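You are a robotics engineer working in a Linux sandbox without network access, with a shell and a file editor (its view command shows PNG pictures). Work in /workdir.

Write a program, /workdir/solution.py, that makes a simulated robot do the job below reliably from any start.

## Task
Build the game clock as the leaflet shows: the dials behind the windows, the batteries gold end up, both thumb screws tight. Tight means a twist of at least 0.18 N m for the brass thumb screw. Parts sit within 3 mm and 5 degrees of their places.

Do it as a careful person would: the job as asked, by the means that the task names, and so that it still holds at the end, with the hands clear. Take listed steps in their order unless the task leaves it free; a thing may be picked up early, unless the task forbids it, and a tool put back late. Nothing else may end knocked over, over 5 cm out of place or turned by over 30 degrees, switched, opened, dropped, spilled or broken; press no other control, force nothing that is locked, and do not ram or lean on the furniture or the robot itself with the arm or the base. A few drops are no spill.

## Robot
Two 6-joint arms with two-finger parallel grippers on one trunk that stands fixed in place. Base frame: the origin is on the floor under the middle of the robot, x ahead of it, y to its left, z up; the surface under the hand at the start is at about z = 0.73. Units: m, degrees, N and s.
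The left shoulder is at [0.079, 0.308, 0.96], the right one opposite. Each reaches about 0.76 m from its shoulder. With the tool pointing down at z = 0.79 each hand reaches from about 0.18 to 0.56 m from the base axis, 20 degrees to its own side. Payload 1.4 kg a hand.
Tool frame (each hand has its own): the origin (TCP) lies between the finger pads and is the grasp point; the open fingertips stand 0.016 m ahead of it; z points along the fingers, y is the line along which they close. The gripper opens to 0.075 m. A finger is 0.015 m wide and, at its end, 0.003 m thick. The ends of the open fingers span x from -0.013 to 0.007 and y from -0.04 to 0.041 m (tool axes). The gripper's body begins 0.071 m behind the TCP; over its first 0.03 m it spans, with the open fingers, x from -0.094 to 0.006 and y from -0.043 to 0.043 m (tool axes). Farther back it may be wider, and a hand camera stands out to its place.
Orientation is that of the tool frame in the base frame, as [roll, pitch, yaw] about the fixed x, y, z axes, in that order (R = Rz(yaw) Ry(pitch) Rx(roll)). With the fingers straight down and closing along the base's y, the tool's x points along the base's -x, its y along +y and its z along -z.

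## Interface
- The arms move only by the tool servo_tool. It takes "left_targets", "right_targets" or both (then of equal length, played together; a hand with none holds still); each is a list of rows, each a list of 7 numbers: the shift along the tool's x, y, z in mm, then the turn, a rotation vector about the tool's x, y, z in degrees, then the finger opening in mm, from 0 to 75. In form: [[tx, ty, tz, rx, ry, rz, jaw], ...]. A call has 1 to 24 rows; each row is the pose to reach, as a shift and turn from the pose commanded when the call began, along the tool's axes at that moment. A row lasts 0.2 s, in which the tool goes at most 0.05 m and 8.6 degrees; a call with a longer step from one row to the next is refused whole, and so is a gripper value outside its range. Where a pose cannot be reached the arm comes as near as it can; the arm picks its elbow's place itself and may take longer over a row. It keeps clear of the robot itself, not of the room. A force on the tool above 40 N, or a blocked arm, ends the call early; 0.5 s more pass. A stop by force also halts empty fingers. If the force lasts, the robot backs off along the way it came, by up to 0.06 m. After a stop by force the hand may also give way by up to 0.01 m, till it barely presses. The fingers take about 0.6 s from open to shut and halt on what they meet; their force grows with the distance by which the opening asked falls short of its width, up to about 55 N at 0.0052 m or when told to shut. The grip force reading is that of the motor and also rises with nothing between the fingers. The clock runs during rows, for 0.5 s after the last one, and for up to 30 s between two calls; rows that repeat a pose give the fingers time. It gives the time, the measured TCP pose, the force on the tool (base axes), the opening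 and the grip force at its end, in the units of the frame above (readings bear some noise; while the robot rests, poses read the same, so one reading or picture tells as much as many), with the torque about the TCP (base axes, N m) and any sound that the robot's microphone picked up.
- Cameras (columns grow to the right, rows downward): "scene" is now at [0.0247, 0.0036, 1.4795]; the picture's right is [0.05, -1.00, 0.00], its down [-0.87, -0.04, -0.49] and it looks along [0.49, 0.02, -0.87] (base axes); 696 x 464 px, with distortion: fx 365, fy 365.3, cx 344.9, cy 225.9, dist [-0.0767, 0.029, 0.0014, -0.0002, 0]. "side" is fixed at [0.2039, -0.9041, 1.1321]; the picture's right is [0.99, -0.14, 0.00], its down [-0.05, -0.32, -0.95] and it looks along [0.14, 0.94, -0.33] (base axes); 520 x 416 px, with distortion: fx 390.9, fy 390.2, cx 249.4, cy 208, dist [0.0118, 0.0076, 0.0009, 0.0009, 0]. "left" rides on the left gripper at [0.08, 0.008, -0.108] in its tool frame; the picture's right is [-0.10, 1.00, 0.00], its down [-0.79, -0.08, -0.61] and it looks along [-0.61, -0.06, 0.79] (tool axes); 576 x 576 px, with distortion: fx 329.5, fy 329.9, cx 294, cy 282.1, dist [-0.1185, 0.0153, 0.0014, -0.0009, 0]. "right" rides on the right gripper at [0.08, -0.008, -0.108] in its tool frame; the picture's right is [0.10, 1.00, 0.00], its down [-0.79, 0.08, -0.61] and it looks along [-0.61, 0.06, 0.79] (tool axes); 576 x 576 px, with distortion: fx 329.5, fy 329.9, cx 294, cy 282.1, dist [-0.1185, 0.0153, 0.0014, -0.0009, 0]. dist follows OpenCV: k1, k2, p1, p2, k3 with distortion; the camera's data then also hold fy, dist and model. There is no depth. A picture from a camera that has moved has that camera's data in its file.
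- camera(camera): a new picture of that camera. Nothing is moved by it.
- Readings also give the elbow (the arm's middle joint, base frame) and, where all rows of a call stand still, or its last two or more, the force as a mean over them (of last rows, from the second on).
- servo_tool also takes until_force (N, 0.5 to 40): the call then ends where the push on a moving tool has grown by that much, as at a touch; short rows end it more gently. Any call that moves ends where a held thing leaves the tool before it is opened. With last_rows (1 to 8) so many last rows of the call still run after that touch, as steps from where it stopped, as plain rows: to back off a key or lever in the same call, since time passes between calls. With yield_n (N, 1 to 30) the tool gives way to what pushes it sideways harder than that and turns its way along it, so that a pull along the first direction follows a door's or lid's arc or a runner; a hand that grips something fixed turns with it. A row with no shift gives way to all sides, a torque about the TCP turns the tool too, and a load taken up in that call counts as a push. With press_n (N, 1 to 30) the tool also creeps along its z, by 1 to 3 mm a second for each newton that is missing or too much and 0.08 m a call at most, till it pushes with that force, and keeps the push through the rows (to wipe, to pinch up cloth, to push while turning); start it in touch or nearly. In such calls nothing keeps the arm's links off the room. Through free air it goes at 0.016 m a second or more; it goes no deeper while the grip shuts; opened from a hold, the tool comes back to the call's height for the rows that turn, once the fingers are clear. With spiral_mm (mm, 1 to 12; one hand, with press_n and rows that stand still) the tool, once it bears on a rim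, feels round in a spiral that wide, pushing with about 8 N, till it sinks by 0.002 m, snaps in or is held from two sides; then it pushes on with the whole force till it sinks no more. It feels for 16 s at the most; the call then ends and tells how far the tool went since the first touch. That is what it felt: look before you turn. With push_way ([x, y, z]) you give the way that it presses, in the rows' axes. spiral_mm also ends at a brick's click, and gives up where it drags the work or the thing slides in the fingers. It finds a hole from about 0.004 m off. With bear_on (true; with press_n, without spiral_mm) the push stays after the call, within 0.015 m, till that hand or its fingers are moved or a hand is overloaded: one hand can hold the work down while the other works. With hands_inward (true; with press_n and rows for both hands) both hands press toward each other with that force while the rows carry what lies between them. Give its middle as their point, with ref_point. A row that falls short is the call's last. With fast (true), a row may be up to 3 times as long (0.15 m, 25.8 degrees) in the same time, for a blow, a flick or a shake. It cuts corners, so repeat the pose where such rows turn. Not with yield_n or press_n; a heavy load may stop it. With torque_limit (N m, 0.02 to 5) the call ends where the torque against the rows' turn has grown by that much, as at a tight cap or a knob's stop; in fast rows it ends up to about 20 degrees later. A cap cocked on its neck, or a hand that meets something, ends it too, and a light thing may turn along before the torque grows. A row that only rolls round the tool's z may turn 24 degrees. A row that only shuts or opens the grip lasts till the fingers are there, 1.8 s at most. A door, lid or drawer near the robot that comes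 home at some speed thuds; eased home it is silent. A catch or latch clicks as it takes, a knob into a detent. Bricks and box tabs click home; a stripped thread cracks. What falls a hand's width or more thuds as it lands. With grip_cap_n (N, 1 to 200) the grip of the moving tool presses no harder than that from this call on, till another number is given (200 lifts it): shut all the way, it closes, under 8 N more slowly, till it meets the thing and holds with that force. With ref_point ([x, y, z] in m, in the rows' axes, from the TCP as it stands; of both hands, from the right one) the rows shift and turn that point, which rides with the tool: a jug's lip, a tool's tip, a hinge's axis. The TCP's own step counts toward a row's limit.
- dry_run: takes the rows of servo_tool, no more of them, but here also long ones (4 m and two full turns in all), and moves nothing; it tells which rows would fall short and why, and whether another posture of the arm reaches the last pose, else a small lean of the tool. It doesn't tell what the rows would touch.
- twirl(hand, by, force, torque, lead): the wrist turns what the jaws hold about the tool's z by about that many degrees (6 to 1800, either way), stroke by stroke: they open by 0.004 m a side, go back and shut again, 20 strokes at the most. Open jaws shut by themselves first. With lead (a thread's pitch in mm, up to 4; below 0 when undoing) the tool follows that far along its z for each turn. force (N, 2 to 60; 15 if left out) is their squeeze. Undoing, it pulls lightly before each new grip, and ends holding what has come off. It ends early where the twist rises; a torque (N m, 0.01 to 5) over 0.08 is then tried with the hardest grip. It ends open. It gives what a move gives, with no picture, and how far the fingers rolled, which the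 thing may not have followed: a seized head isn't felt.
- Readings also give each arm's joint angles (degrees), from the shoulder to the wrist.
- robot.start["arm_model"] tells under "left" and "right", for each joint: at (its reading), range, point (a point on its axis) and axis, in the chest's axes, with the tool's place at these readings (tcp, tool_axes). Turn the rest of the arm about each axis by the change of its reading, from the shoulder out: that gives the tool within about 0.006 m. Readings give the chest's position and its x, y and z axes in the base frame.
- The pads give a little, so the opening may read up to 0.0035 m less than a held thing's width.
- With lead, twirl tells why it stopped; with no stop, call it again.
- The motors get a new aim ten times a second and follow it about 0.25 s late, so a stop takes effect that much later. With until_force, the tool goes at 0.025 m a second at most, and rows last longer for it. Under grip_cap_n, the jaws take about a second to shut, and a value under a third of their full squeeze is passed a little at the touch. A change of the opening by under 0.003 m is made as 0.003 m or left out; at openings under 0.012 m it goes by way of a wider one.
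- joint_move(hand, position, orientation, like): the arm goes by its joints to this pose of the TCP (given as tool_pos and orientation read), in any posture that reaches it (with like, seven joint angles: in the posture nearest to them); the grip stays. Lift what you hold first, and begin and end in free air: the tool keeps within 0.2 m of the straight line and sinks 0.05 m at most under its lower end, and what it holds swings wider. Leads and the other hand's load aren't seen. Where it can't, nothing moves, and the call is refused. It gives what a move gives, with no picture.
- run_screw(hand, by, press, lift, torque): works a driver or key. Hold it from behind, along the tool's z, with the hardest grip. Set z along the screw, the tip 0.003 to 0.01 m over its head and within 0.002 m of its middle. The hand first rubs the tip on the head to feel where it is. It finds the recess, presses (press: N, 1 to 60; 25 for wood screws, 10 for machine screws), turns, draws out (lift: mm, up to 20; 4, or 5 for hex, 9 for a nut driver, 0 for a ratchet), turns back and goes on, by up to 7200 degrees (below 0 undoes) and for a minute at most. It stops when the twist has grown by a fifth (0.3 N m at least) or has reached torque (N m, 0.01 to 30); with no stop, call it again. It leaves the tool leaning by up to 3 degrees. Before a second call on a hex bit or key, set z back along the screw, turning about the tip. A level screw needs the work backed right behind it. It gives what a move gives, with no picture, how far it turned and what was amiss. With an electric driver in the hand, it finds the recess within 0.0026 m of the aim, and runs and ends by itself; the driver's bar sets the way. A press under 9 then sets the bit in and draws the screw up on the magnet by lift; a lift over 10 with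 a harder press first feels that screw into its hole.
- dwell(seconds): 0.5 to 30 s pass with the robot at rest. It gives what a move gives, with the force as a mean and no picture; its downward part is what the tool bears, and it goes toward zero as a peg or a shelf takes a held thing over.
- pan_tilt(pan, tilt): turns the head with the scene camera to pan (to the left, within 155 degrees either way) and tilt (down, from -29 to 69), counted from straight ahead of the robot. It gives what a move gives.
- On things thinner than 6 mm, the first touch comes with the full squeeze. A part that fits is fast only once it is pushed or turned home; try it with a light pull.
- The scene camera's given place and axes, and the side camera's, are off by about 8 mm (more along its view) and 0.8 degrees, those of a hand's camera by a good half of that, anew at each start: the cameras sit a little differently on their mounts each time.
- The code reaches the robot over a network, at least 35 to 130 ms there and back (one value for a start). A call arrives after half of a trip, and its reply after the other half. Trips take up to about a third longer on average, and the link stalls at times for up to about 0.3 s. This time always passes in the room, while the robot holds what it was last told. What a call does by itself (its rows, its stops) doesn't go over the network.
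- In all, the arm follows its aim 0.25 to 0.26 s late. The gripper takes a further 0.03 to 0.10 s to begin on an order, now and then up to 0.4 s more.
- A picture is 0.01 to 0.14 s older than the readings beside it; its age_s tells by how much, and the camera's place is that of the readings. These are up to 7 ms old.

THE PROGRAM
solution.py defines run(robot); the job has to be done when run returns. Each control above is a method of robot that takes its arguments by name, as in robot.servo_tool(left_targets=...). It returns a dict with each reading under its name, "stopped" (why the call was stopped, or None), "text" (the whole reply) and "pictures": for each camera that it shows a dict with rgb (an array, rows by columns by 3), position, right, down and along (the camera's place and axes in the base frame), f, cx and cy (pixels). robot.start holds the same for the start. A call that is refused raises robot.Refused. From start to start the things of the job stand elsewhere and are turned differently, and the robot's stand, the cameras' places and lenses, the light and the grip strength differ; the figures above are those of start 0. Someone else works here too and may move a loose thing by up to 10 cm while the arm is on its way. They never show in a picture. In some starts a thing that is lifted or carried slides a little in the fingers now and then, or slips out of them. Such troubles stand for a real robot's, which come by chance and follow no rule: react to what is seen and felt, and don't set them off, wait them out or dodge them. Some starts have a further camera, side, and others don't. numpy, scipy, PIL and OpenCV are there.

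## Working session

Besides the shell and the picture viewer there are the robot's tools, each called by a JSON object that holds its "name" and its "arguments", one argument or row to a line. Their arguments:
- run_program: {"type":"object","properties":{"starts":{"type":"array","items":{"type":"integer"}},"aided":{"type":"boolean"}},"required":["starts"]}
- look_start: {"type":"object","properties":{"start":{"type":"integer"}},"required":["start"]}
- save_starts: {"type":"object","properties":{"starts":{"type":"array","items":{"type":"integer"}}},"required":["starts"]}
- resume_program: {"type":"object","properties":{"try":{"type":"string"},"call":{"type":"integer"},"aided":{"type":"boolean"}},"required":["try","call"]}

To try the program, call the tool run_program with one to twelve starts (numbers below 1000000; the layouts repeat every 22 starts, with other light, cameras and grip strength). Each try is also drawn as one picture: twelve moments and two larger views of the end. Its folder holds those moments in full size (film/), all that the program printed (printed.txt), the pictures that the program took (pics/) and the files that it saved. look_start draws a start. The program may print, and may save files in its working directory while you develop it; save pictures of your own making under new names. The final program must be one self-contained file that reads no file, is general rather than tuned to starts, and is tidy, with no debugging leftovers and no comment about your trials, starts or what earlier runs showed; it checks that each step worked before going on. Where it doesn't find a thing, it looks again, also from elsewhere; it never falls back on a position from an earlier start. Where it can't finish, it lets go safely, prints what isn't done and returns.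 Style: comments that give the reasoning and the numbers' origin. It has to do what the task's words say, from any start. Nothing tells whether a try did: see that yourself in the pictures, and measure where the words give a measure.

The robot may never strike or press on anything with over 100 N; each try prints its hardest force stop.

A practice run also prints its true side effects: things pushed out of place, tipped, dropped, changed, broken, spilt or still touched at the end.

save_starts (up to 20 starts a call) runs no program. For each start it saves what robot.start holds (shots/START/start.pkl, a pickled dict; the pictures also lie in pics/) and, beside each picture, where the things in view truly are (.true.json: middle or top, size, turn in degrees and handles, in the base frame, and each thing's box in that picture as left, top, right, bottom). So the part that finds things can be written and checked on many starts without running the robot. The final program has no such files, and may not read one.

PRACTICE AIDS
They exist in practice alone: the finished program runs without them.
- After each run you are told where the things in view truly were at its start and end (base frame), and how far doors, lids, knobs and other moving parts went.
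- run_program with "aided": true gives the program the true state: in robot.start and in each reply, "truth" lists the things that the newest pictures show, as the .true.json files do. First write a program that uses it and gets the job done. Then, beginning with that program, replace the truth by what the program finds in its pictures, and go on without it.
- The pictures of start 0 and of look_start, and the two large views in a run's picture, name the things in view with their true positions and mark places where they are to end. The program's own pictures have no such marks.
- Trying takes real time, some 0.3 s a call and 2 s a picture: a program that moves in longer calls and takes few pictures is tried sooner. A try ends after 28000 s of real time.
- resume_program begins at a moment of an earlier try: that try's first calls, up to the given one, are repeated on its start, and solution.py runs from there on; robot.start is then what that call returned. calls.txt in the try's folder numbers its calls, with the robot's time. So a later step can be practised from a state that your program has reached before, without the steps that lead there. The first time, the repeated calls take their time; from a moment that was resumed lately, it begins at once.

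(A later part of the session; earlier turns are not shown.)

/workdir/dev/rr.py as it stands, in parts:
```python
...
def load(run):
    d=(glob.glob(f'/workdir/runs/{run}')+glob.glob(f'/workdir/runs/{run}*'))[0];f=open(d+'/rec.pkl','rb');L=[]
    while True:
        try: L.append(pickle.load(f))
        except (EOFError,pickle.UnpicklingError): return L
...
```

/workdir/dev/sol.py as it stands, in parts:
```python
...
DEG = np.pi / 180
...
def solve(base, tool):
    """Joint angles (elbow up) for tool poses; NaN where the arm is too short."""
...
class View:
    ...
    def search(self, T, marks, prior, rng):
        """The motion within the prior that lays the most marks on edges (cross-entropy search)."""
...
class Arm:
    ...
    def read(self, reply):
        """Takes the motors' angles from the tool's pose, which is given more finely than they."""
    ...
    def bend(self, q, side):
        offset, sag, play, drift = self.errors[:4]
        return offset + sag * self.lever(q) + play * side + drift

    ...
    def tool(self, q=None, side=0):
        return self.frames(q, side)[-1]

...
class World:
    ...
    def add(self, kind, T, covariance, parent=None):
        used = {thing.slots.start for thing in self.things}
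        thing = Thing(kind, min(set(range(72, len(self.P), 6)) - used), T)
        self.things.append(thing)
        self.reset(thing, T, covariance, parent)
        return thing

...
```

```bash
cd /workdir/dev; cat > t5.py <<'E'
from rig import *
import re
for d in sorted(glob.glob('/workdir/runs/044_*')+glob.glob('/workdir/runs/039_*')+glob.glob('/workdir/runs/036_start115')):
    c=max(glob.glob(d+'/c*.pkl'),key=lambda f:int(re.findall(r'c(\d+).pkl',f)[0]))
    b,n=pickle.load(open(c,'rb'))
    print(d[14:],int(d.split('start')[1])%22,*[(a.name[0],(a.errors[0]/DEG).round(1),(a.errors[1]/DEG).round(1)[3]) for a in b.world.arms])
E
python t5.py | sed 's/array//g; s/np.float64//g'; python - <<'E'
import pickle,numpy as np
np.set_printoptions(precision=1,suppress=True,linewidth=200)
R=pickle.load(open('/tmp/follows.pkl','rb'))
for r in R:
    if r[0] in('036_start115','039_start137','044_start181','035_start5') and r[1]=='left' and r[2][3]>-16: print(r[0],r[2],'aim4 %.1f got4 %.1f'%(r[3][3],r[4][3]),r[5])
E
```

```text
036_start115 5 ('l', ([-0.3, -0.2, -0.4,  7.4, -1.9, -0.1]), (1.0)) ('r', ([ 0.6,  0.4, -0.3, -3.6,  1.7, -1.6]), (2.0))
039_start133 1 ('l', ([-0. ,  0.5,  0.5, -0.7, -1.1,  1.2]), (1.8)) ('r', ([-0. ,  0.3,  0.1,  1.2, -0.9, -3.9]), (1.5))
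039_start135 3 ('l', ([-0. ,  0.2, -0.3,  4.2, -0.8, -1. ]), (1.5)) ('r', ([0. , 0.2, 0.3, 0.8, 0.3, 2.8]), (2.0))
039_start136 4 ('l', ([ 0. ,  0.2, -0.1, -1.1,  0.6, -2.3]), (1.7)) ('r', ([ 0.1,  0.4,  0.3,  2.6,  1.9, -0.6]), (2.0))
039_start137 5 ('l', ([-0.1, -0.3,  0.1,  7.1, -1.9, -0.3]), (1.4)) ('r', ([-0.2,  0. , -0.3, -3.5,  1.7, -1.9]), (1.7))
039_start139 7 ('l', ([-0.1,  0.1,  0.5,  1.4, -1.1, -0.3]), (1.9)) ('r', ([ 0. ,  0.1,  0.2,  2. , -1.6, -0.4]), (1.8))
039_start140 8 ('l', ([ 0.1,  0.2,  1.1,  0.8,  0.8, -3. ]), (2.2)) ('r', ([ 0.1, -0. ,  0.3,  3.4, -1.2,  0.1]), (2.0))
039_start142 10 ('l', ([ 0. ,  0.2,  0.4, -0.2,  0.8,  2. ]), (1.7)) ('r', ([ 0. ,  0.4,  0.1,  1.5,  0.9, -2.8]), (1.4))
039_start147 15 ('l', ([ 0. ,  0.3,  0.2,  2.4,  0.9, -0.4]), (1.5)) ('r', ([ 0.2,  0.2,  0.7, -1. , -1.9,  2.5]), (1.7))
039_start148 16 ('l', ([-0. ,  0.2, -0. ,  0.8,  0.2,  2.1]), (1.6)) ('r', ([-0.1, -0.1,  0.4,  2.5,  1.2,  0.7]), (1.9))
039_start149 17 ('l', ([-0. ,  0.5,  0.1, -0. ,  1.9, -3. ]), (1.9)) ('r', ([ 0.1,  0.4,  0.5, -2.4, -1.9,  1.7]), (1.9))
039_start152 20 ('l', ([ 0. ,  0.1, -0.4, -2.1, -0.1, -0.4]), (1.1)) ('r', ([ 0. ,  0.3,  0.4, -0.2, -2.6,  0.6]), (1.3))
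039_start153 21 ('l', ([-0. ,  0. ,  0.8,  1.5, -1.7,  1.5]), (1.9)) ('r', ([ 0. ,  0.2,  0. ,  0.2,  1.2, -2.7]), (1.9))
044_start181 5 ('l', ([ 0.1, -0.1, -0.1,  7.4, -2.1, -0.3]), (1.3)) ('r', ([-0.1, -0.2,  0. , -3.7,  1.8, -1.8]), (2.0))
044_start182 6 ('l', ([-0. ,  0.5, -0.6,  0.7, -0.8,  1.8]), (1.9)) ('r', ([-0.1,  0. ,  0. ,  1.6,  1.8, -3.1]), (2.1))
044_start183 7 ('l', ([-0. ,  0.1,  0.4,  1.5, -1.1, -0.2]), (1.6)) ('r', ([ 0. ,  0.1,  0.3,  1.8, -1.7, -0.3]), (1.4))
044_start184 8 ('l', ([ 0. ,  0.3,  0.8,  1.1,  0.9, -2.8]), (2.0)) ('r', ([ 0. ,  0.1,  0.1,  3.6, -1.3,  0.2]), (1.8))
044_start185 9 ('l', ([ 0. ,  0.2,  0.3, -1.4, -1.4, -0.4]), (1.8)) ('r', ([-0. ,  0.6,  0.4, -1.1,  2. , -0.8]), (1.6))
044_start186 10 ('l', ([ 0. ,  0.1,  0.3, -0.1,  0.9,  1.8]), (1.7)) ('r', ([-0.1,  0.2,  0.1,  1.6,  1. , -2.4]), (1.8))
044_start187 11 ('l', ([ 0. ,  0.6,  0.3, -0.4, -0.9, -0.5]), (2.0)) ('r', ([ 0.1,  0.3,  0.1,  1.6, -0.8, -0.9]), (2.0))
044_start188 12 ('l', ([ 0. , -0.4,  0.6,  0. , -2.5,  0.6]), (1.5)) ('r', ([ 0.1,  0.4, -0.7, -0.6,  0.3, -1.6]), (1.6))
044_start189 13 ('l', ([-0.1,  0.2,  0.1, -2.5,  1.4,  0.9]), (2.1)) ('r', ([ 0. ,  0.6,  0.6, -0.6, -1.3, -4.3]), (1.7))
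044_start190 14 ('l', ([-0.1,  0.8,  0.2,  1.4,  2.2,  0.4]), (1.8)) ('r', ([-0.1,  0.1,  0.3,  2.4,  1.6, -1.7]), (2.1))
044_start191 15 ('l', ([-0. ,  0.2, -0. ,  2.5,  0.9, -0.5]), (1.6)) ('r', ([ 0. ,  0.2,  0.5, -0.9, -1.9,  2.6]), (1.5))
044_start192 16 ('l', ([-0.1,  0.2,  0.1,  0.6,  0.2,  1.9]), (1.6)) ('r', ([ 0. , -0.1,  0.5,  2.5,  1.2,  1. ]), (1.5))
035_start5 [ 45. -15.   5. -10.   0.   0.] aim4 -9.5 got4 -9.8 0.0
035_start5 [ 45. -15.   5. -10.   0.   0.] aim4 -9.5 got4 -9.8 0.0
035_start5 [ 36.6  44.  -34.8 -15.9   2.6 -40.5] aim4 -15.9 got4 -16.7 0
035_start5 [ 45. -15.   5. -10.   0.   0.] aim4 -9.7 got4 -9.9 0
036_start115 [ 45. -15.   5. -10.   0.   0.] aim4 -9.5 got4 -9.8 0.0
036_start115 [ 38.3  26.5 -21.2 -13.7  18.8 -16.4] aim4 -13.2 got4 -13.7 0.0
036_start115 [ 45. -15.   5. -10.   0.   0.] aim4 -9.5 got4 -9.8 0.0
036_start115 [ 45. -15.   5. -10.   0.   0.] aim4 -9.5 got4 -9.8 0.0
036_start115 [ 45. -15.   5. -10.   0.   0.] aim4 -9.5 got4 -9.8 0.0
036_start115 [ 45. -15.   5. -10.   0.   0.] aim4 -9.5 got4 -9.3 0.0
036_start115 [ 45. -15.   5. -10.   0.   0.] aim4 -9.5 got4 -9.7 0.0
036_start115 [ 45. -15.   5. -10.   0.   0.] aim4 -9.5 got4 -9.9 0.0
036_start115 [ 45. -15.   5. -10.   0.   0.] aim4 -9.5 got4 -9.8 0.0
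036_start115 [ 36.9  44.8 -36.3 -15.9   2.4 -40.5] aim4 -15.7 got4 -15.6 0
036_start115 [ 45. -15.   5. -10.   0.   0.] aim4 -9.4 got4 -10.1 0
036_start115 [ 45. -15.   5. -10.   0.   0.] aim4 -9.4 got4 -9.9 0
036_start115 [ 45. -15.   5. -10.   0.   0.] aim4 -9.4 got4 -9.9 0
036_start115 [ 45. -15.   5. -10.   0.   0.] aim4 -9.4 got4 -10.3 0
036_start115 [-45.7  58.4 -60.3  -5.    2.  -75. ] aim4 -4.5 got4 -17.2 0
036_start115 [-40.4  46.9 -56.9  -6.9   4.    9.3] aim4 -6.3 got4 -13.6 0
036_start115 [ 45. -15.   5. -10.   0.   0.] aim4 -9.4 got4 -9.8 0
036_start115 [-45.6  58.1 -59.8  -5.4   1.9 -75.4] aim4 -4.9 got4 -18.0 0
036_start115 [-40.3  46.1 -55.8  -7.5   3.9   8.8] aim4 -7.0 got4 -13.3 0
036_start115 [ 45. -15.   5. -10.   0.   0.] aim4 -9.4 got4 -10.3 0
036_start115 [-45.5  59.1 -61.8  -4.4   2.  -74.9] aim4 -3.8 got4 -17.1 0
036_start115 [-40.1  47.  -56.8  -7.4   3.8   9.4] aim4 -6.8 got4 -13.7 0
036_start115 [-51.1  49.5 -43.9 -12.6   1.9 -72. ] aim4 -12.1 got4 -13.0 0
036_start115 [-21.7  43.5 -23.  -15.5  -3.2 -13.1] aim4 -15.1 got4 -15.8 0
036_start115 [ 26.6  48.3 -43.5 -12.7   2.6  33.8] aim4 -12.3 got4 -13.1 0
036_start115 [ -0.2  34.3 -29.3 -11.4  12.6  94. ] aim4 -10.7 got4 -10.6 0
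036_start115 [ 45. -15.   5. -10.   0.   0.] aim4 -9.3 got4 -9.8 0
036_start115 [-42.8  51.  -54.8 -12.4   1.6  -1.7] aim4 -11.7 got4 -13.4 0
036_start115 [ 45. -15.   5. -10.   0.   0.] aim4 -9.7 got4 -9.9 0
039_start137 [ 16.8  27.8 -22.5 -14.6  -6.6   4.6] aim4 -15.1 got4 -14.6 0.0
039_start137 [ 45. -15.   5. -10.   0.   0.] aim4 -9.5 got4 -9.8 0.0
039_start137 [ 45. -15.   5. -10.   0.   0.] aim4 -9.6 got4 -10.1 0
044_start181 [ 16.8  27.8 -22.5 -14.6  -6.6   4.6] aim4 -15.1 got4 -15.1 0.0
044_start181 [ 45. -15.   5. -10.   0.   0.] aim4 -9.5 got4 -9.9 0.0
044_start181 [ 45. -15.   5. -10.   0.   0.] aim4 -9.5 got4 -9.8 0.0
044_start181 [  2.8  54.  -48.9  -8.4  22.  -77.2] aim4 -8.1 got4 -16.5 0.5
044_start181 [  1.9  46.3 -50.4  -7.4  21.9 -76.6] aim4 -7.1 got4 -14.4 0.5
044_start181 [  2.9  54.  -48.8  -8.3  21.9 -77.4] aim4 -8.0 got4 -15.9 0.5
044_start181 [  1.9  46.  -48.4  -7.1  21.8 -76.5] aim4 -6.8 got4 -13.9 0.5
044_start181 [  2.9  54.  -48.8  -8.3  21.9 -77.4] aim4 -7.9 got4 -15.7 0.5
044_start181 [  1.9  45.5 -47.7  -6.5  21.7 -76.5] aim4 -6.2 got4 -13.5 0.5
044_start181 [  2.9  54.1 -48.8  -8.2  21.9 -77.4] aim4 -7.9 got4 -16.7 0.5
044_start181 [  2.   46.9 -51.5  -7.   21.7 -76.6] aim4 -6.7 got4 -15.0 0.5
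044_start181 [  2.9  54.1 -48.8  -8.2  21.9 -77.4] aim4 -7.9 got4 -15.7 0.5
044_start181 [  2.   46.1 -49.5  -6.7  21.7 -76.4] aim4 -6.4 got4 -14.1 0.5
044_start181 [  2.9  54.1 -48.8  -8.2  21.9 -77.4] aim4 -7.9 got4 -16.5 0.5
044_start181 [  2.1  46.6 -51.5  -7.2  21.6 -76.3] aim4 -6.9 got4 -15.3 0.5
044_start181 [  2.9  54.1 -48.8  -8.2  21.9 -77.4] aim4 -7.9 got4 -15.8 0.5
044_start181 [  2.   46.1 -48.5  -7.4  21.8 -76.5] aim4 -7.1 got4 -14.4 0.5
044_start181 [  2.9  54.1 -48.8  -8.2  21.9 -77.4] aim4 -7.9 got4 -15.9 0.5
044_start181 [  1.8  45.9 -49.2  -6.6  21.7 -76.7] aim4 -6.3 got4 -14.2 0.5
044_start181 [  2.9  54.1 -48.8  -8.2  21.9 -77.4] aim4 -7.9 got4 -16.1 0.5
044_start181 [  2.   45.8 -48.9  -6.9  21.7 -76.7] aim4 -6.6 got4 -14.0 0.5
044_start181 [  2.9  54.1 -48.8  -8.2  21.9 -77.4] aim4 -7.9 got4 -15.9 0.5
044_start181 [  2.   45.7 -48.1  -6.8  21.7 -76.6] aim4 -6.5 got4 -13.6 0.5
044_start181 [  2.9  54.1 -48.8  -8.2  21.9 -77.4] aim4 -7.9 got4 -15.6 0.5
044_start181 [  1.9  45.9 -48.5  -7.3  21.7 -76.6] aim4 -7.0 got4 -14.5 0.5
044_start181 [  2.9  54.1 -48.8  -8.2  21.9 -77.4] aim4 -7.9 got4 -15.8 0.5
044_start181 [  2.   45.8 -49.4  -6.5  21.6 -76.7] aim4 -6.2 got4 -14.4 0.5
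```

```bash
cd /workdir/dev; cat > t6.py <<'E'
from rig import *
import re
np.set_printoptions(precision=1,suppress=True,linewidth=200)
R=pickle.load(open('/tmp/follows.pkl','rb'))
A={}
def arm(run,name):
    if run not in A:
        c=max(glob.glob('/workdir/runs/'+run+'/c*.pkl'),key=lambda f:int(re.findall(r'c(\d+).pkl',f)[0]))
        A[run]=pickle.load(open(c,'rb'))[0].world.arms
    a=A[run][name=='right'];a.errors[3]=0;return a
a=arm('044_start181','left');print(a.base,a.errors[4]*1000, a.errors[:2]/DEG)
seen=set()
for r in R:
    a=arm(r[0],r[1]);got=r[4]*DEG;t=solve(a.base,a.tool(got))/DEG;s=r[2]-r[4]
    k=(r[0],r[1],tuple((got/DEG/5).round()))
    if k in seen: continue
    seen.add(k)
    if np.isnan(t).any() or t[3]>-2 or s[3]>3: print(r[0],r[1],'got',r[4],'true?',t,'q+bend4 %.1f'%((got+a.bend(got,0))[3]/DEG),'short',s[1:4])
E
python t6.py | cut -c1-200 | head -90
```

```text
[[1.  0.  0.  0.1]
 [0.  1.  0.  0.3]
 [0.  0.  1.  1. ]
 [0.  0.  0.  1. ]] [ 29.    1.8  -8.   -5.3 -12.8   8.2] [[ 0.1 -0.1 -0.1  7.4 -2.1 -0.3]
 [ 0.   0.4 -0.1  1.3  2.6  0. ]]
036_start115 left got [-45.7  58.8 -61.6 -17.2   2.2 -74.9] true? [-45.9  57.6 -58.3 -12.2   0.3 -75. ] q+bend4 -9.7 short [-0.5  1.3 12.2]
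036_start115 left got [-40.5  47.3 -57.4 -13.6   4.2   9.5] true? [-40.7  45.8 -53.6  -8.7   2.2   9.4] q+bend4 -6.1 short [-0.4  0.4  6.7]
036_start115 left got [-45.7  59.6 -61.8 -18.    1.9 -75.2] true? [-45.9  58.4 -58.5 -12.9  -0.  -75.3] q+bend4 -10.4 short [-1.5  2.  12.5]
036_start115 left got [-40.4  46.7 -58.  -13.3   4.2   9.1] true? [-40.6  45.1 -54.   -8.5   2.2   9. ] q+bend4 -5.8 short [-0.6  2.2  5.8]
039_start135 left got [  20.5   54.2  -50.7  -10.1   11.  -104.4] true? [  20.2   63.6  -68.1    1.8    9.5 -104.9] q+bend4 -5.8 short [-0.7 -0.8  0.5]
039_start135 left got [-54.9  58.9 -43.7  -5.9   8.9 -31.4] true? [-53.4  62.8 -50.2   0.3   9.  -33.6] q+bend4 -1.8 short [0.1 0.  0.1]
039_start137 left got [-22.5  48.7 -47.3 -25.7  13.7  35.2] true? [-20.5   nan   nan   nan  11.   33.5] q+bend4 -18.3 short [ 0.6 -0.8  0.6]
039_start137 left got [-22.3  48.  -49.1 -27.9  13.9  35.1] true? [-20.3   nan   nan   nan  11.1  33.5] q+bend4 -20.5 short [-0.   0.1 -0.1]
039_start140 left got [-38.8  62.8 -59.3  -5.4  -1.4  96. ] true? [-38.8  68.5 -70.4   1.5  -0.1  92.8] q+bend4 -4.6 short [-0.4  0.5 -0.1]
039_start140 right got [ 26.3  47.8 -40.2  -5.6 -40.6  81.2] true? [ 26.2  52.1 -47.5   0.3 -41.7  81.9] q+bend4 -2.2 short [ 0.1 -0.7  0.3]
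039_start153 left got [ -7.8  60.8 -55.3  -7.4   1.7  99.3] true? [ -7.   67.7 -68.8   1.    0.1 100.5] q+bend4 -5.9 short [ 0.2 -0.8  0.5]
044_start181 left got [  -8.9   55.4  -51.8  -17.9   21.7 -106.1] true? [  -7.7    nan    nan    nan   19.1 -107.2] q+bend4 -10.4 short [-0.1  0.   0.5]
044_start181 left got [  2.9  54.6 -49.5 -16.5  21.8 -77.4] true? [  3.5   nan   nan   nan  19.2 -77.8] q+bend4 -9.0 short [-0.7  0.6  8.1]
044_start181 left got [  2.   45.8 -50.1 -14.4  21.9 -76.8] true? [  2.8   nan   nan   nan  19.2 -77.2] q+bend4 -6.8 short [ 0.5 -0.2  7. ]
044_start181 left got [  2.8  53.5 -46.3 -15.7  21.9 -77.4] true? [  3.5   nan   nan   nan  19.2 -77.8] q+bend4 -8.2 short [ 0.5 -2.5  7.4]
044_start181 left got [  2.8  54.  -47.7 -15.9  21.8 -77.7] true? [  3.5   nan   nan   nan  19.1 -78.1] q+bend4 -8.4 short [ 0.1 -1.1  7.7]
044_start181 left got [  2.8  53.4 -47.2 -15.9  21.8 -77.5] true? [  3.5   nan   nan   nan  19.1 -77.9] q+bend4 -8.4 short [ 0.7 -1.6  7.7]
044_start183 right got [ 13.1  61.7 -56.7  -6.9   1.9  71.5] true? [ 13.5  68.2 -69.2   1.1   0.1  71.2] q+bend4 -5.0 short [-0.7  0.5 -0.2]
044_start183 right got [ 12.9  60.8 -56.1  -7.9   1.9  72. ] true? [ 13.3  66.8 -67.6  -0.4   0.1  71.8] q+bend4 -6.0 short [ 0.3 -1.1  0.7]
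044_start191 left got [ 32.3  64.3 -58.6 -26.2 -10.8 -29.8] true? [ 31.5   nan   nan   nan -10.2 -29.5] q+bend4 -23.4 short [-0.6  0.7  0.7]
044_start191 left got [-31.8  32.9 -31.2  -4.9   7.9  93.3] true? [-31.6  35.6 -35.1  -1.4   9.4  92.4] q+bend4 -2.4 short [-0.3 -0.5  0.4]
044_start191 left got [-10.4  35.7 -24.6  -5.3 -22.9  64.5] true? [-10.6  38.4 -29.1  -1.5 -21.5  64. ] q+bend4 -2.8 short [ 0.3 -1.8  0.4]
```

```bash
cd /workdir/dev; cat > st2.py <<'E'
import glob,re,sys,collections
kind=sys.argv[1]
for f in sorted(glob.glob('/workdir/runs/03[569]_*/log.txt')+glob.glob('/workdir/runs/04[4-9]_*/log.txt')+glob.glob('/workdir/runs/05*/log.txt')):
    if len(sys.argv)>2 and f.split('/')[3]<sys.argv[2]: continue
    for blk in open(f).read().split('== ')[1:]:
        m=re.search(r'^(.+?) (left|right) cost (\S+) (\S+) tilt (\d+)/(\d+)',blk,re.M)
        if not m or m[4]=='None' or 'peck' not in blk or kind not in m[1]: continue
        H=[round(float(x.split(',')[2])) for x in re.findall(r'peck .*\[(.*)\]',blk)]
        if len(H)>int(sys.argv[3] if len(sys.argv)>3 else 0): print(f.split('/')[3].replace('_start','_'),m[6],len(H),' '.join(map(str,H[:26])),'BAD' if 'Trouble' in blk else '')
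E
python st2.py pane
```

```text
035_1 10 10 84 68 53 43 37 33 28 28 28 28 
035_10 10 8 92 81 79 79 70 55 35 20 
035_12 20 12 91 91 91 90 90 90 89 80 63 45 27 20 
035_14 0 5 84 68 52 36 20 
035_16 40 5 84 67 52 36 20 
035_17 50 6 92 86 69 54 38 24 
035_18 10 9 92 91 93 81 81 72 55 37 22 
035_20 30 5 82 64 47 30 21 
035_21 40 5 92 82 62 43 25 
035_3 10 6 80 79 70 53 35 20 
035_5 20 6 86 71 55 40 25 21 
035_8 0 5 84 66 50 32 19 
036_110 20 5 84 69 51 34 20 
036_112 40 5 83 67 51 34 21 
036_114 10 40 82 62 55 54 54 53 55 55 55 54 54 54 54 52 52 52 52 52 52 53 52 52 53 53 54 54 BAD
036_114 20 40 83 66 54 50 50 52 51 52 52 51 52 54 54 54 54 57 57 59 58 58 59 58 59 59 58 59 BAD
036_114 20 40 80 74 73 74 63 63 63 63 61 61 60 60 59 58 58 58 57 56 56 56 55 55 54 54 53 53 BAD
036_114 20 8 83 67 49 37 33 30 30 30 
036_115 20 15 88 87 86 87 86 86 86 87 79 62 46 33 23 22 22 
036_116 10 8 84 80 80 74 56 40 24 20 
036_117 50 8 85 80 78 71 56 41 26 23 
036_119 60 7 84 79 79 71 55 38 23 
036_121 40 5 84 66 50 34 23 
036_122 20 5 82 66 49 34 20 
036_123 50 10 83 79 78 80 80 66 53 39 26 23 
036_124 10 5 83 67 50 34 22 
036_128 10 12 91 89 90 90 90 79 61 41 24 22 22 22 
039_133 0 5 83 67 51 34 18 
039_135 10 8 83 80 80 72 56 42 28 19 
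039_136 10 5 83 64 46 28 21 
039_137 40 6 95 86 70 53 36 21 
039_139 40 5 86 70 54 37 23 
039_140 10 7 84 80 79 70 54 38 21 
039_142 10 5 84 68 50 35 19 
039_147 10 5 82 65 47 31 19 
039_148 30 10 94 95 95 95 95 87 70 54 38 24 
039_149 50 6 83 79 62 45 29 24 
039_152 10 6 92 83 67 51 35 19 
039_153 20 6 92 84 67 51 36 21 
044_182 10 5 84 67 50 34 22 
044_183 50 9 89 88 82 69 56 41 27 26 24 
044_184 10 8 91 91 82 79 70 54 37 21 
044_185 60 28 91 90 89 88 90 88 88 88 87 86 86 86 85 84 86 85 84 84 86 85 85 84 86 85 85 85 BAD
044_186 10 5 84 69 54 37 21 
044_187 40 5 84 66 49 33 20 
044_188 20 5 83 65 48 30 19 
044_189 50 40 86 79 78 79 79 78 78 77 77 78 79 79 78 78 78 79 79 79 80 80 81 80 79 80 80 81 BAD
044_189 50 5 85 69 54 38 22 
044_190 0 7 84 79 78 70 54 38 22 
044_191 0 10 91 91 81 65 50 38 27 24 23 22 
044_192 20 5 83 66 49 31 19 
```

```bash
cd /workdir; wc -l src/*.py; cat src/75_planning.py
```

```text
    36 src/00_head.py
    75 src/10_geometry.py
    56 src/20_kinematics.py
   138 src/30_shapes.py
   115 src/35_parts.py
   345 src/40_vision.py
   131 src/45_arm.py
   516 src/50_world.py
    52 src/55_ground.py
   305 src/60_motion.py
   102 src/65_looking.py
   115 src/70_grips.py
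   318 src/75_planning.py
   343 src/80_handling.py
   364 src/85_job.py
  3011 total
# ------------------------------------------------------------------------------- planning
# Costs are sums of small numbers, 1 for a mild drawback; what can't be done costs infinity.

RISE = 0.04  # how far the hand comes straight down on a part, and lifts it
STROKE_GAP = 10 * MM  # how much wider than a screw's head the fingers go back round it
FETCH = 14  # seconds from choosing a grip until the fingers shut, as a rule
STOPOVER = 4  # the cost of putting a part down to grip it anew
# The upright hand round the head of a screw that stands in the case, every 15 degrees of roll.
TWIRLS = pose(about(Z, np.arange(24) * 15 * DEG) @ FLANGE[:3, :3], 0.137 * Z)
# The hand with its fingertips at the origin: leaning every way by up to 40 degrees, at every roll.
SHOVES = np.array([pose(about(Z, way) @ about(Y, lean) @ about(Z, roll) @ FLANGE[:3, :3]) @ pose(p=-16 * MM * Z)
                   for way, lean, roll in grid(range(0, 360, 45), (0, 12, 26, 40), range(0, 360, 30)) * DEG])


def cheapest(costs):
    return np.unravel_index(np.argmin(costs), costs.shape)


class Move:
    """One carrying of a thing: the hand, its grip, and the thing's poses as they suit that grip.

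    end: the number of the goal that it goes to, or None for a stopover.
    """

    def __init__(self, hand, grips, grip, start, goal, end):
        self.hand, self.grip, self.start, self.goal, self.end = hand, grip, start, goal, end
        self.tool, self.width = grips.tool[grip], grips.width[grip]
        self.approach, self.opening = grips.approach[grip], grips.opening[grip]


class Planner:
    """Chooses hands, grips and places. Its tables of costs run over (pose, hand, grip)."""

    def __init__(self, world, hands):
        self.world, self.hands = world, hands
        self.grips = {kind: Grips(kind) for kind in PINCHES}
        self.seats = seats(self.grips)

    def strain(self, tools, low=0, high=RISE):
        """The cost of each hand's posture (last axis) on the straight way up from tool poses."""
        ends = np.array([shifted(tools, np.multiply.outer(rise, Z)) for rise in (low, high)])
        costs = []
        for hand in self.hands:
            q = solve(hand.arm.base @ nudge(hand.arm.errors[4]), ends) - hand.arm.errors[0]
            spare = room(q).min(0)
            cost = np.interp(spare / DEG, (4, 9, 14, 20), (2, 0.5, 0.15, 0))
            cost += np.clip(np.abs(q[0, ..., 4]) / (40 * DEG) - 1, 0, 2)
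            costs.append(np.where(spare > 4 * DEG, cost, np.inf))
        # The wrist has to stay off the slab that the arms stand on.
        wrist = apply(ends[0], inv(FLANGE)[:3, 3])
        slab = np.where((wrist[..., 0] < 0.21) & (wrist[..., 2] < 0.96), np.inf, 0)
        return np.stack(costs, -1) + slab[..., None]

    def stances(self, tools, width, scene, low=0, high=RISE, cost=0, usable=workable):
        """The costs of tools (pose, grip) that are open so wide, among the things of a scene."""
        low, width, cost = (np.broadcast_to(a, tools.shape[:2]) for a in (low, width, cost))
        cost = cost + 3 * np.abs(tools[..., 2, 1])
        costs = np.full((*tools.shape[:2], 2), np.inf)
        some = usable(tools) & np.isfinite(cost)
        costs[some] = cost[some, None] + self.strain(tools[some], low[some], high)
        for hand, table in zip(self.hands, np.moveaxis(costs, -1, 0)):
            for share in (0, 0.5, 1):
                some = np.isfinite(table)
                if some.any():
                    rise = low[some] + share * (high - low[some])
                    q = hand.arm.angles(shifted(tools[some], np.outer(rise, Z)))
                    clear = hand.clearance(q, width[some], scene=scene, cap=0.012, alone=True)
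                    table[some] += np.where(clear > 3 * MM, 0.7 * (1 - clear / 0.012) ** 2, np.inf)
        return np.swapaxes(costs, 1, 2)

    def picks(self, thing, T, ghosts=(), gone=()):
        """The poses that are like T, and the costs of the grips on a thing that lies so.

        ghosts: (shape, pose) of what will be there by then. gone: things that will not.
        """
        world, grips, poses = self.world, self.grips[thing.kind], alike(thing.kind, T)
        tools = poses[:, None] @ grips.approach
        # A grip that has failed twice is given up, if the thing can be shoved instead.
        tried = sum(norm((tools - failure) * (1, 1, 1, 10)).sum(-1) < 0.8 for failure in thing.failures)
        cost = np.where((tried > 1) & (thing.kind not in ("case", "pane")), np.inf, 3.0 * tried)
        inside = [(t.shape, T @ t.local) for t in world.children(thing)]
        costs = self.stances(tools, grips.opening, world.obstacles(thing, *gone) + inside + list(ghosts), cost=cost)
        if thing.kind == "pane" and thing.parent:
            # The holder needs room to turn with the pane.
            v, g = np.nonzero(np.isfinite(costs).any(1) & (grips.opening > grips.width + WIDE + MM))
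            turned = tools[v, g] @ inv(poses[v] @ grips.tool[g]) @ thing.parent.pose()
            points = self.outline("pane holder", turned)
            scene = world.obstacles(thing.parent, *gone) + list(ghosts)
            tight = nearest(points, np.zeros(points.shape[1]), scene, 0.01) < 3 * MM
            costs[v[tight], :, g[tight]] += 20
        return poses, costs

    def holding(self, thing):
        """The same for a thing that is in a hand: only the grip that it has is possible."""
        grips = self.grips[thing.kind]
        off = gap(inv(thing.local), grips.tool)
        costs = np.full((1, 2, len(off)), np.inf)
        costs[0, self.world.arms.index(thing.parent),
              np.argmin(norm(off[:, :3]) + 0.05 * norm(off[:, 3:]) + 1e-4 * grips.cost)] = 0
        return thing.pose()[None], costs

    def puts(self, thing, seat, T):
        """The same for a seat, with the case at pose T."""
        grips, poses = self.grips[seat.kind], T @ seat.poses
        scene = self.world.obstacles(self.world.case, thing)
        costs = self.stances(poses[:, None] @ grips.tool, grips.width + NARROW, scene,
                             seat.drop, seat.over, seat.cost)
        for move in seat.failures:
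            costs[:, self.hands.index(move.hand), move.grip] += 0.7
            costs[move.end, self.hands.index(move.hand)] += 0.7
        return poses, costs

    def places(self, yaws):
        """Poses on a 2 cm grid on the table, where it is known and within reach."""
        ground, every = self.world.ground, np.s_[::2, ::2]
        fine = (ground.inside > 0.02) & (ground.apart > 0) & (ground.reach < 0.56) & (ground.reach > 0.18)
        spots = pose(p=ground.points.reshape(*ground.SIZE, 3)[every][fine[every]])
        return (spots[:, None] @ pose(about(Z, np.arange(yaws) * 2 * np.pi / yaws))).reshape(-1, 4, 4)

    def outline(self, kind, poses):
        """Points about 10 mm apart along the edges of the box round a kind, and along its floor."""
        shape = SHAPES[kind]
        ticks = [np.linspace(a, b, int((b - a) / 0.012) + 2) for a, b in zip(shape.low, shape.high)]
        edges = [grid(*[t if j == k else t[[0, -1]] for j, t in enumerate(ticks)]) for k in range(3)]
        return apply(poses, np.vstack(edges + [grid(ticks[0], shape.middle[1:2], shape.low[2:])]))

    def elbow_room(self, kind, poses, scene, cap):
        """How far a kind at these poses stays from other things, the unknown and the table's edge."""
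        ground, points = self.world.ground, self.outline(kind, poses)
        known = np.minimum(ground.at(ground.inside, points) + 0.01, ground.at(ground.apart, points) + 0.02)
        return np.minimum(known.min(1), nearest(points, np.zeros(points.shape[1]), scene, cap))

    def stopovers(self, thing, scene):
        """Poses on the table in which a thing could be left: the poses, rough costs of the
        grips there, and a fee for each."""
        kind, grips, found = thing.kind, self.grips[thing.kind], []
        for n, rest in enumerate(RESTING[kind]):
            upright = kind in ROUND and abs(rest[2, 2]) > 0.99
            places = self.world.rng.permutation(self.places(1 if upright else 12))[:1500]
            free = self.elbow_room(kind, places @ rest, scene, 0.05)
            order = np.argsort(-free, kind="stable")[:120 if n else 400]
            order = order[free[order] > 0.015]
            tools = alike(kind, rest)[:, None] @ grips.tool
            some = workable(tools)
            widths = np.broadcast_to(grips.opening, some.shape)[some]
            some[some] = (apply(tools[some], hand_points(widths))[..., 2] - HAND_RADII).min(1) > 0
            costs = np.full((len(grips.tool), len(order), 2), np.inf)
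            np.minimum.at(costs, np.nonzero(some)[1], self.strain(places[order] @ tools[some][:, None]))
            found.append((places[order] @ rest, np.moveaxis(costs, 0, -1),
                          STOPOVER + (n > 0) + 30 * (0.05 - free[order])))
        return map(np.concatenate, zip(*found))

    def plan(self, thing, goals, puts, ghosts=(), aside=False):
        """The cost of bringing a thing to one of the goals, and the next Move on that way.

        aside: that move has to be to a stopover, clear of the ghosts (things still to come).
        """
        grips = self.grips[thing.kind]
        starts, picks = self.holding(thing) if thing.root() else self.picks(thing, thing.ahead(FETCH))
        take, onward = picks.min(0) + grips.cost, puts.min(0)

        def move(goals, puts, final):
            end, h, g = cheapest(take + puts)
            return Move(self.hands[h], grips, g, starts[picks[:, h, g].argmin()], goals[end], end if final else None)

        best = np.inf if aside else (take + onward).min(), move(goals, puts, True)
        # The pane could not be taken up again from the table.
        if best[0] < STOPOVER + 2 or thing.kind == "pane" and not aside:
            return best
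        poses, rough, fees = self.stopovers(thing, self.world.obstacles(thing) + list(ghosts))
        if not len(poses):
            return best
        # What the rest of the way costs with each grip, and from each stopover.
        for _ in range(3):
            rest = fees + (rough + grips.cost + onward).min((1, 2))
            onward = np.minimum(onward, (rough + rest[:, None, None]).min(0))
        total = (take + rough).min((1, 2)) + rest
        for i in np.argsort(total)[:12]:
            if total[i] < best[0] - 0.5:
                stops, there = self.picks(thing, poses[i], ghosts)
                cost = (take + there).min() + fees[i] + (there + grips.cost + onward).min()
                if cost < best[0]:
                    best = cost, move(stops, there, False)
        return best

    def topple(self, thing):
        """The like for a rocker on its side, which no grip can lay flat. It is let go leaning
        50 degrees, and falls by itself from 33 degrees on."""
        grips, scene = self.grips["rocker"], self.world.obstacles(thing)
        starts, picks = self.holding(thing) if thing.root() else self.picks(thing, thing.pose())
        take = picks.min(0) + grips.cost
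        places = self.world.rng.permutation(self.places(12))[:1500]
        places = places[np.argsort(-self.elbow_room("rocker", places, scene, 0.06), kind="stable")[:60]]
        goals = np.concatenate([alike("rocker", T @ shifted(resting("rocker", (40, 0)), 4 * MM * Z)) for T in places])
        costs = take + self.stances(goals[:, None] @ grips.tool, grips.width + NARROW, scene, 3 * MM,
                                    cost=take.min(0), usable=lambda tools: tools[..., 2, 2] < -0.5)
        end, h, g = cheapest(costs)
        return costs.min(), Move(self.hands[h], grips, g, starts[picks[:, h, g].argmin()], goals[end], None)

    def stuck(self, thing, gone=()):
        """Whether a part lies so that no grip can get at it. The pane can't be helped then."""
        return not (thing.root() or thing.kind == "pane" or
                    np.isfinite(self.picks(thing, thing.pose(), gone=gone)[1]).any())

    def shove(self, thing, gone=()):
        """How shut fingertips best push a stuck part out into the open, by 3, 6 or 9 cm: the
        hand and the tool's first and last pose. None if there is no way."""
        T, middle, scene = thing.pose(), thing.middle(), self.world.obstacles(thing)
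        body, best = apply(T, thing.shape.body), (np.inf, None)
        for way in about(Z, np.arange(24) * 15 * DEG) @ X:
            # The tips come down 12 mm behind the part, to 4.5 mm above what it lies on.
            tip = np.r_[middle[:2], body[:, 2].min() + 4.5 * MM] + way * ((body - middle) @ way).min()
            tools = shifted(SHOVES, (tip + np.outer(np.arange(-12, 90, 10) * MM, way))[:, None])
            costs = self.stances(tools[:1], 0, self.world.obstacles(), cost=2 + 2 * SHOVES[:, 2, 2])[0]
            path = shifted(T, np.outer(np.arange(10) * 0.01, way))
            free = self.elbow_room(thing.kind, path, scene, 0.03)
            for n in (3, 6, 9):
                if costs.min() > best[0] or np.isinf(costs.min()) or free[:n + 1].min() < min(free[0], 5 * MM) - 2 * MM:
                    break
                there = self.stances(tools[n - 1:n + 2], 0, scene, cost=np.where(np.isinf(costs.min(0)), np.inf, 0))
                costs = np.maximum(costs, there.max(0))
                take = (self.picks(thing, path[n], gone=gone)[1] + self.grips[thing.kind].cost).min()
                # If that does not free it, another shove may; but not from farther out.
                far = self.world.ground.at(self.world.ground.reach, path[n, :3, 3]) > 0.5
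                total = costs.min() + (take if far else min(take, 10)) + 100 * (0.03 - free[n]) + 0.1 * n
                if total < best[0]:
                    h, g = cheapest(costs)
                    best = total, (self.hands[h], tools[0, g], tools[n + 1, g])
        return best[1]

    def twirls(self, sites, seat):
        """The cost of turning a screw with the case at these sites, as (site, roll, hand); the
        wrist needs 30 degrees to either side of that roll."""
        costs = self.strain(sites[:, None] @ pose(p=seat.local[:3, 3] * (1, 1, 0)) @ TWIRLS, -0.01, 0.03)
        return np.max([np.roll(costs, k, 1) for k in range(-2, 3)], 0)

    def stroke(self, screw):
        """The best way to turn a screw that stands in the case: the hand, its grip, and the
        screw's poses (in the case) from the beginning of a stroke to its end."""
        grips, case = self.grips["screw"], self.world.case
        poses = pose(about(Z, -np.arange(24) * 15 * DEG), screw.local[:3, 3])
        costs = self.stances(case.pose() @ poses[:, None] @ grips.tool, grips.width + STROKE_GAP,
                             self.world.obstacles(screw), -3 * MM, 0.025, 3 * grips.cost)
        costs += (angle_between(grips.tool[:, :3, 2], -Z) / (20 * DEG)) ** 2
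        # From 30 to 150 degrees a stroke; short strokes take long.
        lengths = range(3, 12)
        runs = np.array([np.mean([np.roll(costs, -k, 0) for k in range(n)], 0) + 10 / (n - 1) for n in lengths])
        n, first, h, g = cheapest(runs)
        if not np.isfinite(runs.min()):
            raise Trouble("no hand can get at a screw to turn it", case)
        return self.hands[h], grips.tool[g], np.roll(poses, -first, 0)[:lengths[n]]

    def site(self, case, todo, loose):
        """Where the case is best put for the seats still to do, of which the first must be
        possible there. Returns that pose and the loose parts in the way; None if it stays."""
        world, ground = self.world, self.world.ground
        sites = np.concatenate([case.pose()[None], self.places(24)])
        cost = sum(np.minimum(self.twirls(sites, seat).min((1, 2)), 12) for seat in self.seats[-2:])
        order = np.r_[0, 1 + np.argsort(cost[1:] + world.rng.uniform(0, 6, len(sites) - 1))[:4000]]
        sites, cost = sites[order], cost[order]
        fixed = world.obstacles(case, *[t for t in loose if t.kind != "pane"])
        fee = np.where(self.elbow_room("case", sites, fixed, 0.02) > 0.012, 2.0, np.inf)
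        points = self.outline("case", sites)
        cost += 20 * np.maximum(0.1 - ground.at(ground.free, points).min(1), 0)
        # A part close beside the case is hard to get at, and one closer still has to go first.
        apart = np.array([nearest(points, np.zeros(points.shape[1]), [(t.shape, t.pose())], 0.15) for t in loose])
        fee += np.where(apart < 0.02, STOPOVER + 1, np.maximum(1.5 - 25 * apart, 0)).sum(0)
        fee[0] = 0
        order = np.r_[0, 1 + np.argsort((cost + fee)[1:] + world.rng.uniform(0, 4, len(sites) - 1))[:250]]
        sites, cost, apart = sites[order], (cost + fee)[order], apart[:, order]

        order = [seat.kind for seat in todo]

        def take(thing, ghosts=(), gone=()):
            return (self.picks(thing, thing.pose(), ghosts, gone)[1].min(0) + self.grips[thing.kind].cost).T

        def in_turn(thing, ghosts=()):
            """The costs of a part's grips once the parts before it are gone."""
            before = [t for t in loose if t.kind in order[:order.index(thing.kind)]]
            return take(thing, ghosts, [case] + before)

        def way(there, takes, detour, g=slice(None)):
            return np.minimum((there + takes[g]).min((-1, -2)), there.min((-1, -2)) + takes.min() + detour)

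        def effort(takes, sites=slice(None)):
            total = 0
            for n, (seat, g, there) in enumerate(works):
                ways = [way(there[sites], takes[t], np.inf if t.kind == "pane" else STOPOVER + 3, g)
                        for t in takes if t.kind == seat.kind]
                # What can't be done here takes another move of the case, but not once that is shut.
                total += np.minimum(np.mean(ways or [0], 0), 1000 if not n else 14 if seat in self.seats[:7] else 40)
            return total

        works = []
        for seat in todo:
            some = np.arange(len(seat.poses)) % (1 + (seat.kind in ROUND)) == 0
            v, g = np.nonzero(np.isfinite(seat.cost) & some[:, None])
            tools = sites[:, None] @ seat.poses[v] @ self.grips[seat.kind].tool[g]
            works.append((seat, g, self.strain(tools, seat.drop[v, g], seat.over) + seat.cost[v, g, None]))
        takes = {thing: in_turn(thing) for thing in loose if thing.kind in order}
        cost[1:] += way(self.strain(sites[1:, None] @ self.grips["case"].tool), take(case), STOPOVER + 3)
        # The best few are checked with the case standing there, in the way of the fingers.
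        best, hopes = (np.inf, 0, []), cost + effort(takes)
        for i in np.argsort(hopes)[:10]:
            if hopes[i] >= best[0]:
                break
            near = {t: d[i] for t, d in zip(loose, apart) if d[i] < 0.15 and t in takes}
            # The case may come to stand 8 mm nearer to a part than planned.
            ghosts = {t: shifted(sites[i], 8 * MM * bool(i) * unit((t.middle() - sites[i, :3, 3]) * (1, 1, 0)))
                      for t in near}
            barred = {t: in_turn(t, [(case.shape, ghosts[t])]) for t in near}
            blockers = [t for t in near if i and (near[t] < 0.02 or barred[t].min() > take(t).min() + STOPOVER + 1)]
            total = cost[i] + effort(takes | {t: barred[t] for t in near if t not in blockers}, i)
            total += sum(take(t).min() + (STOPOVER + 1) * (near[t] >= 0.02) for t in blockers)
            if total < best[0]:
                best = total, i, blockers
        self.dev = best[0], hopes.min(), hopes[0]  # DEV
        return (sites[best[1]], best[2]) if best[1] else None
```

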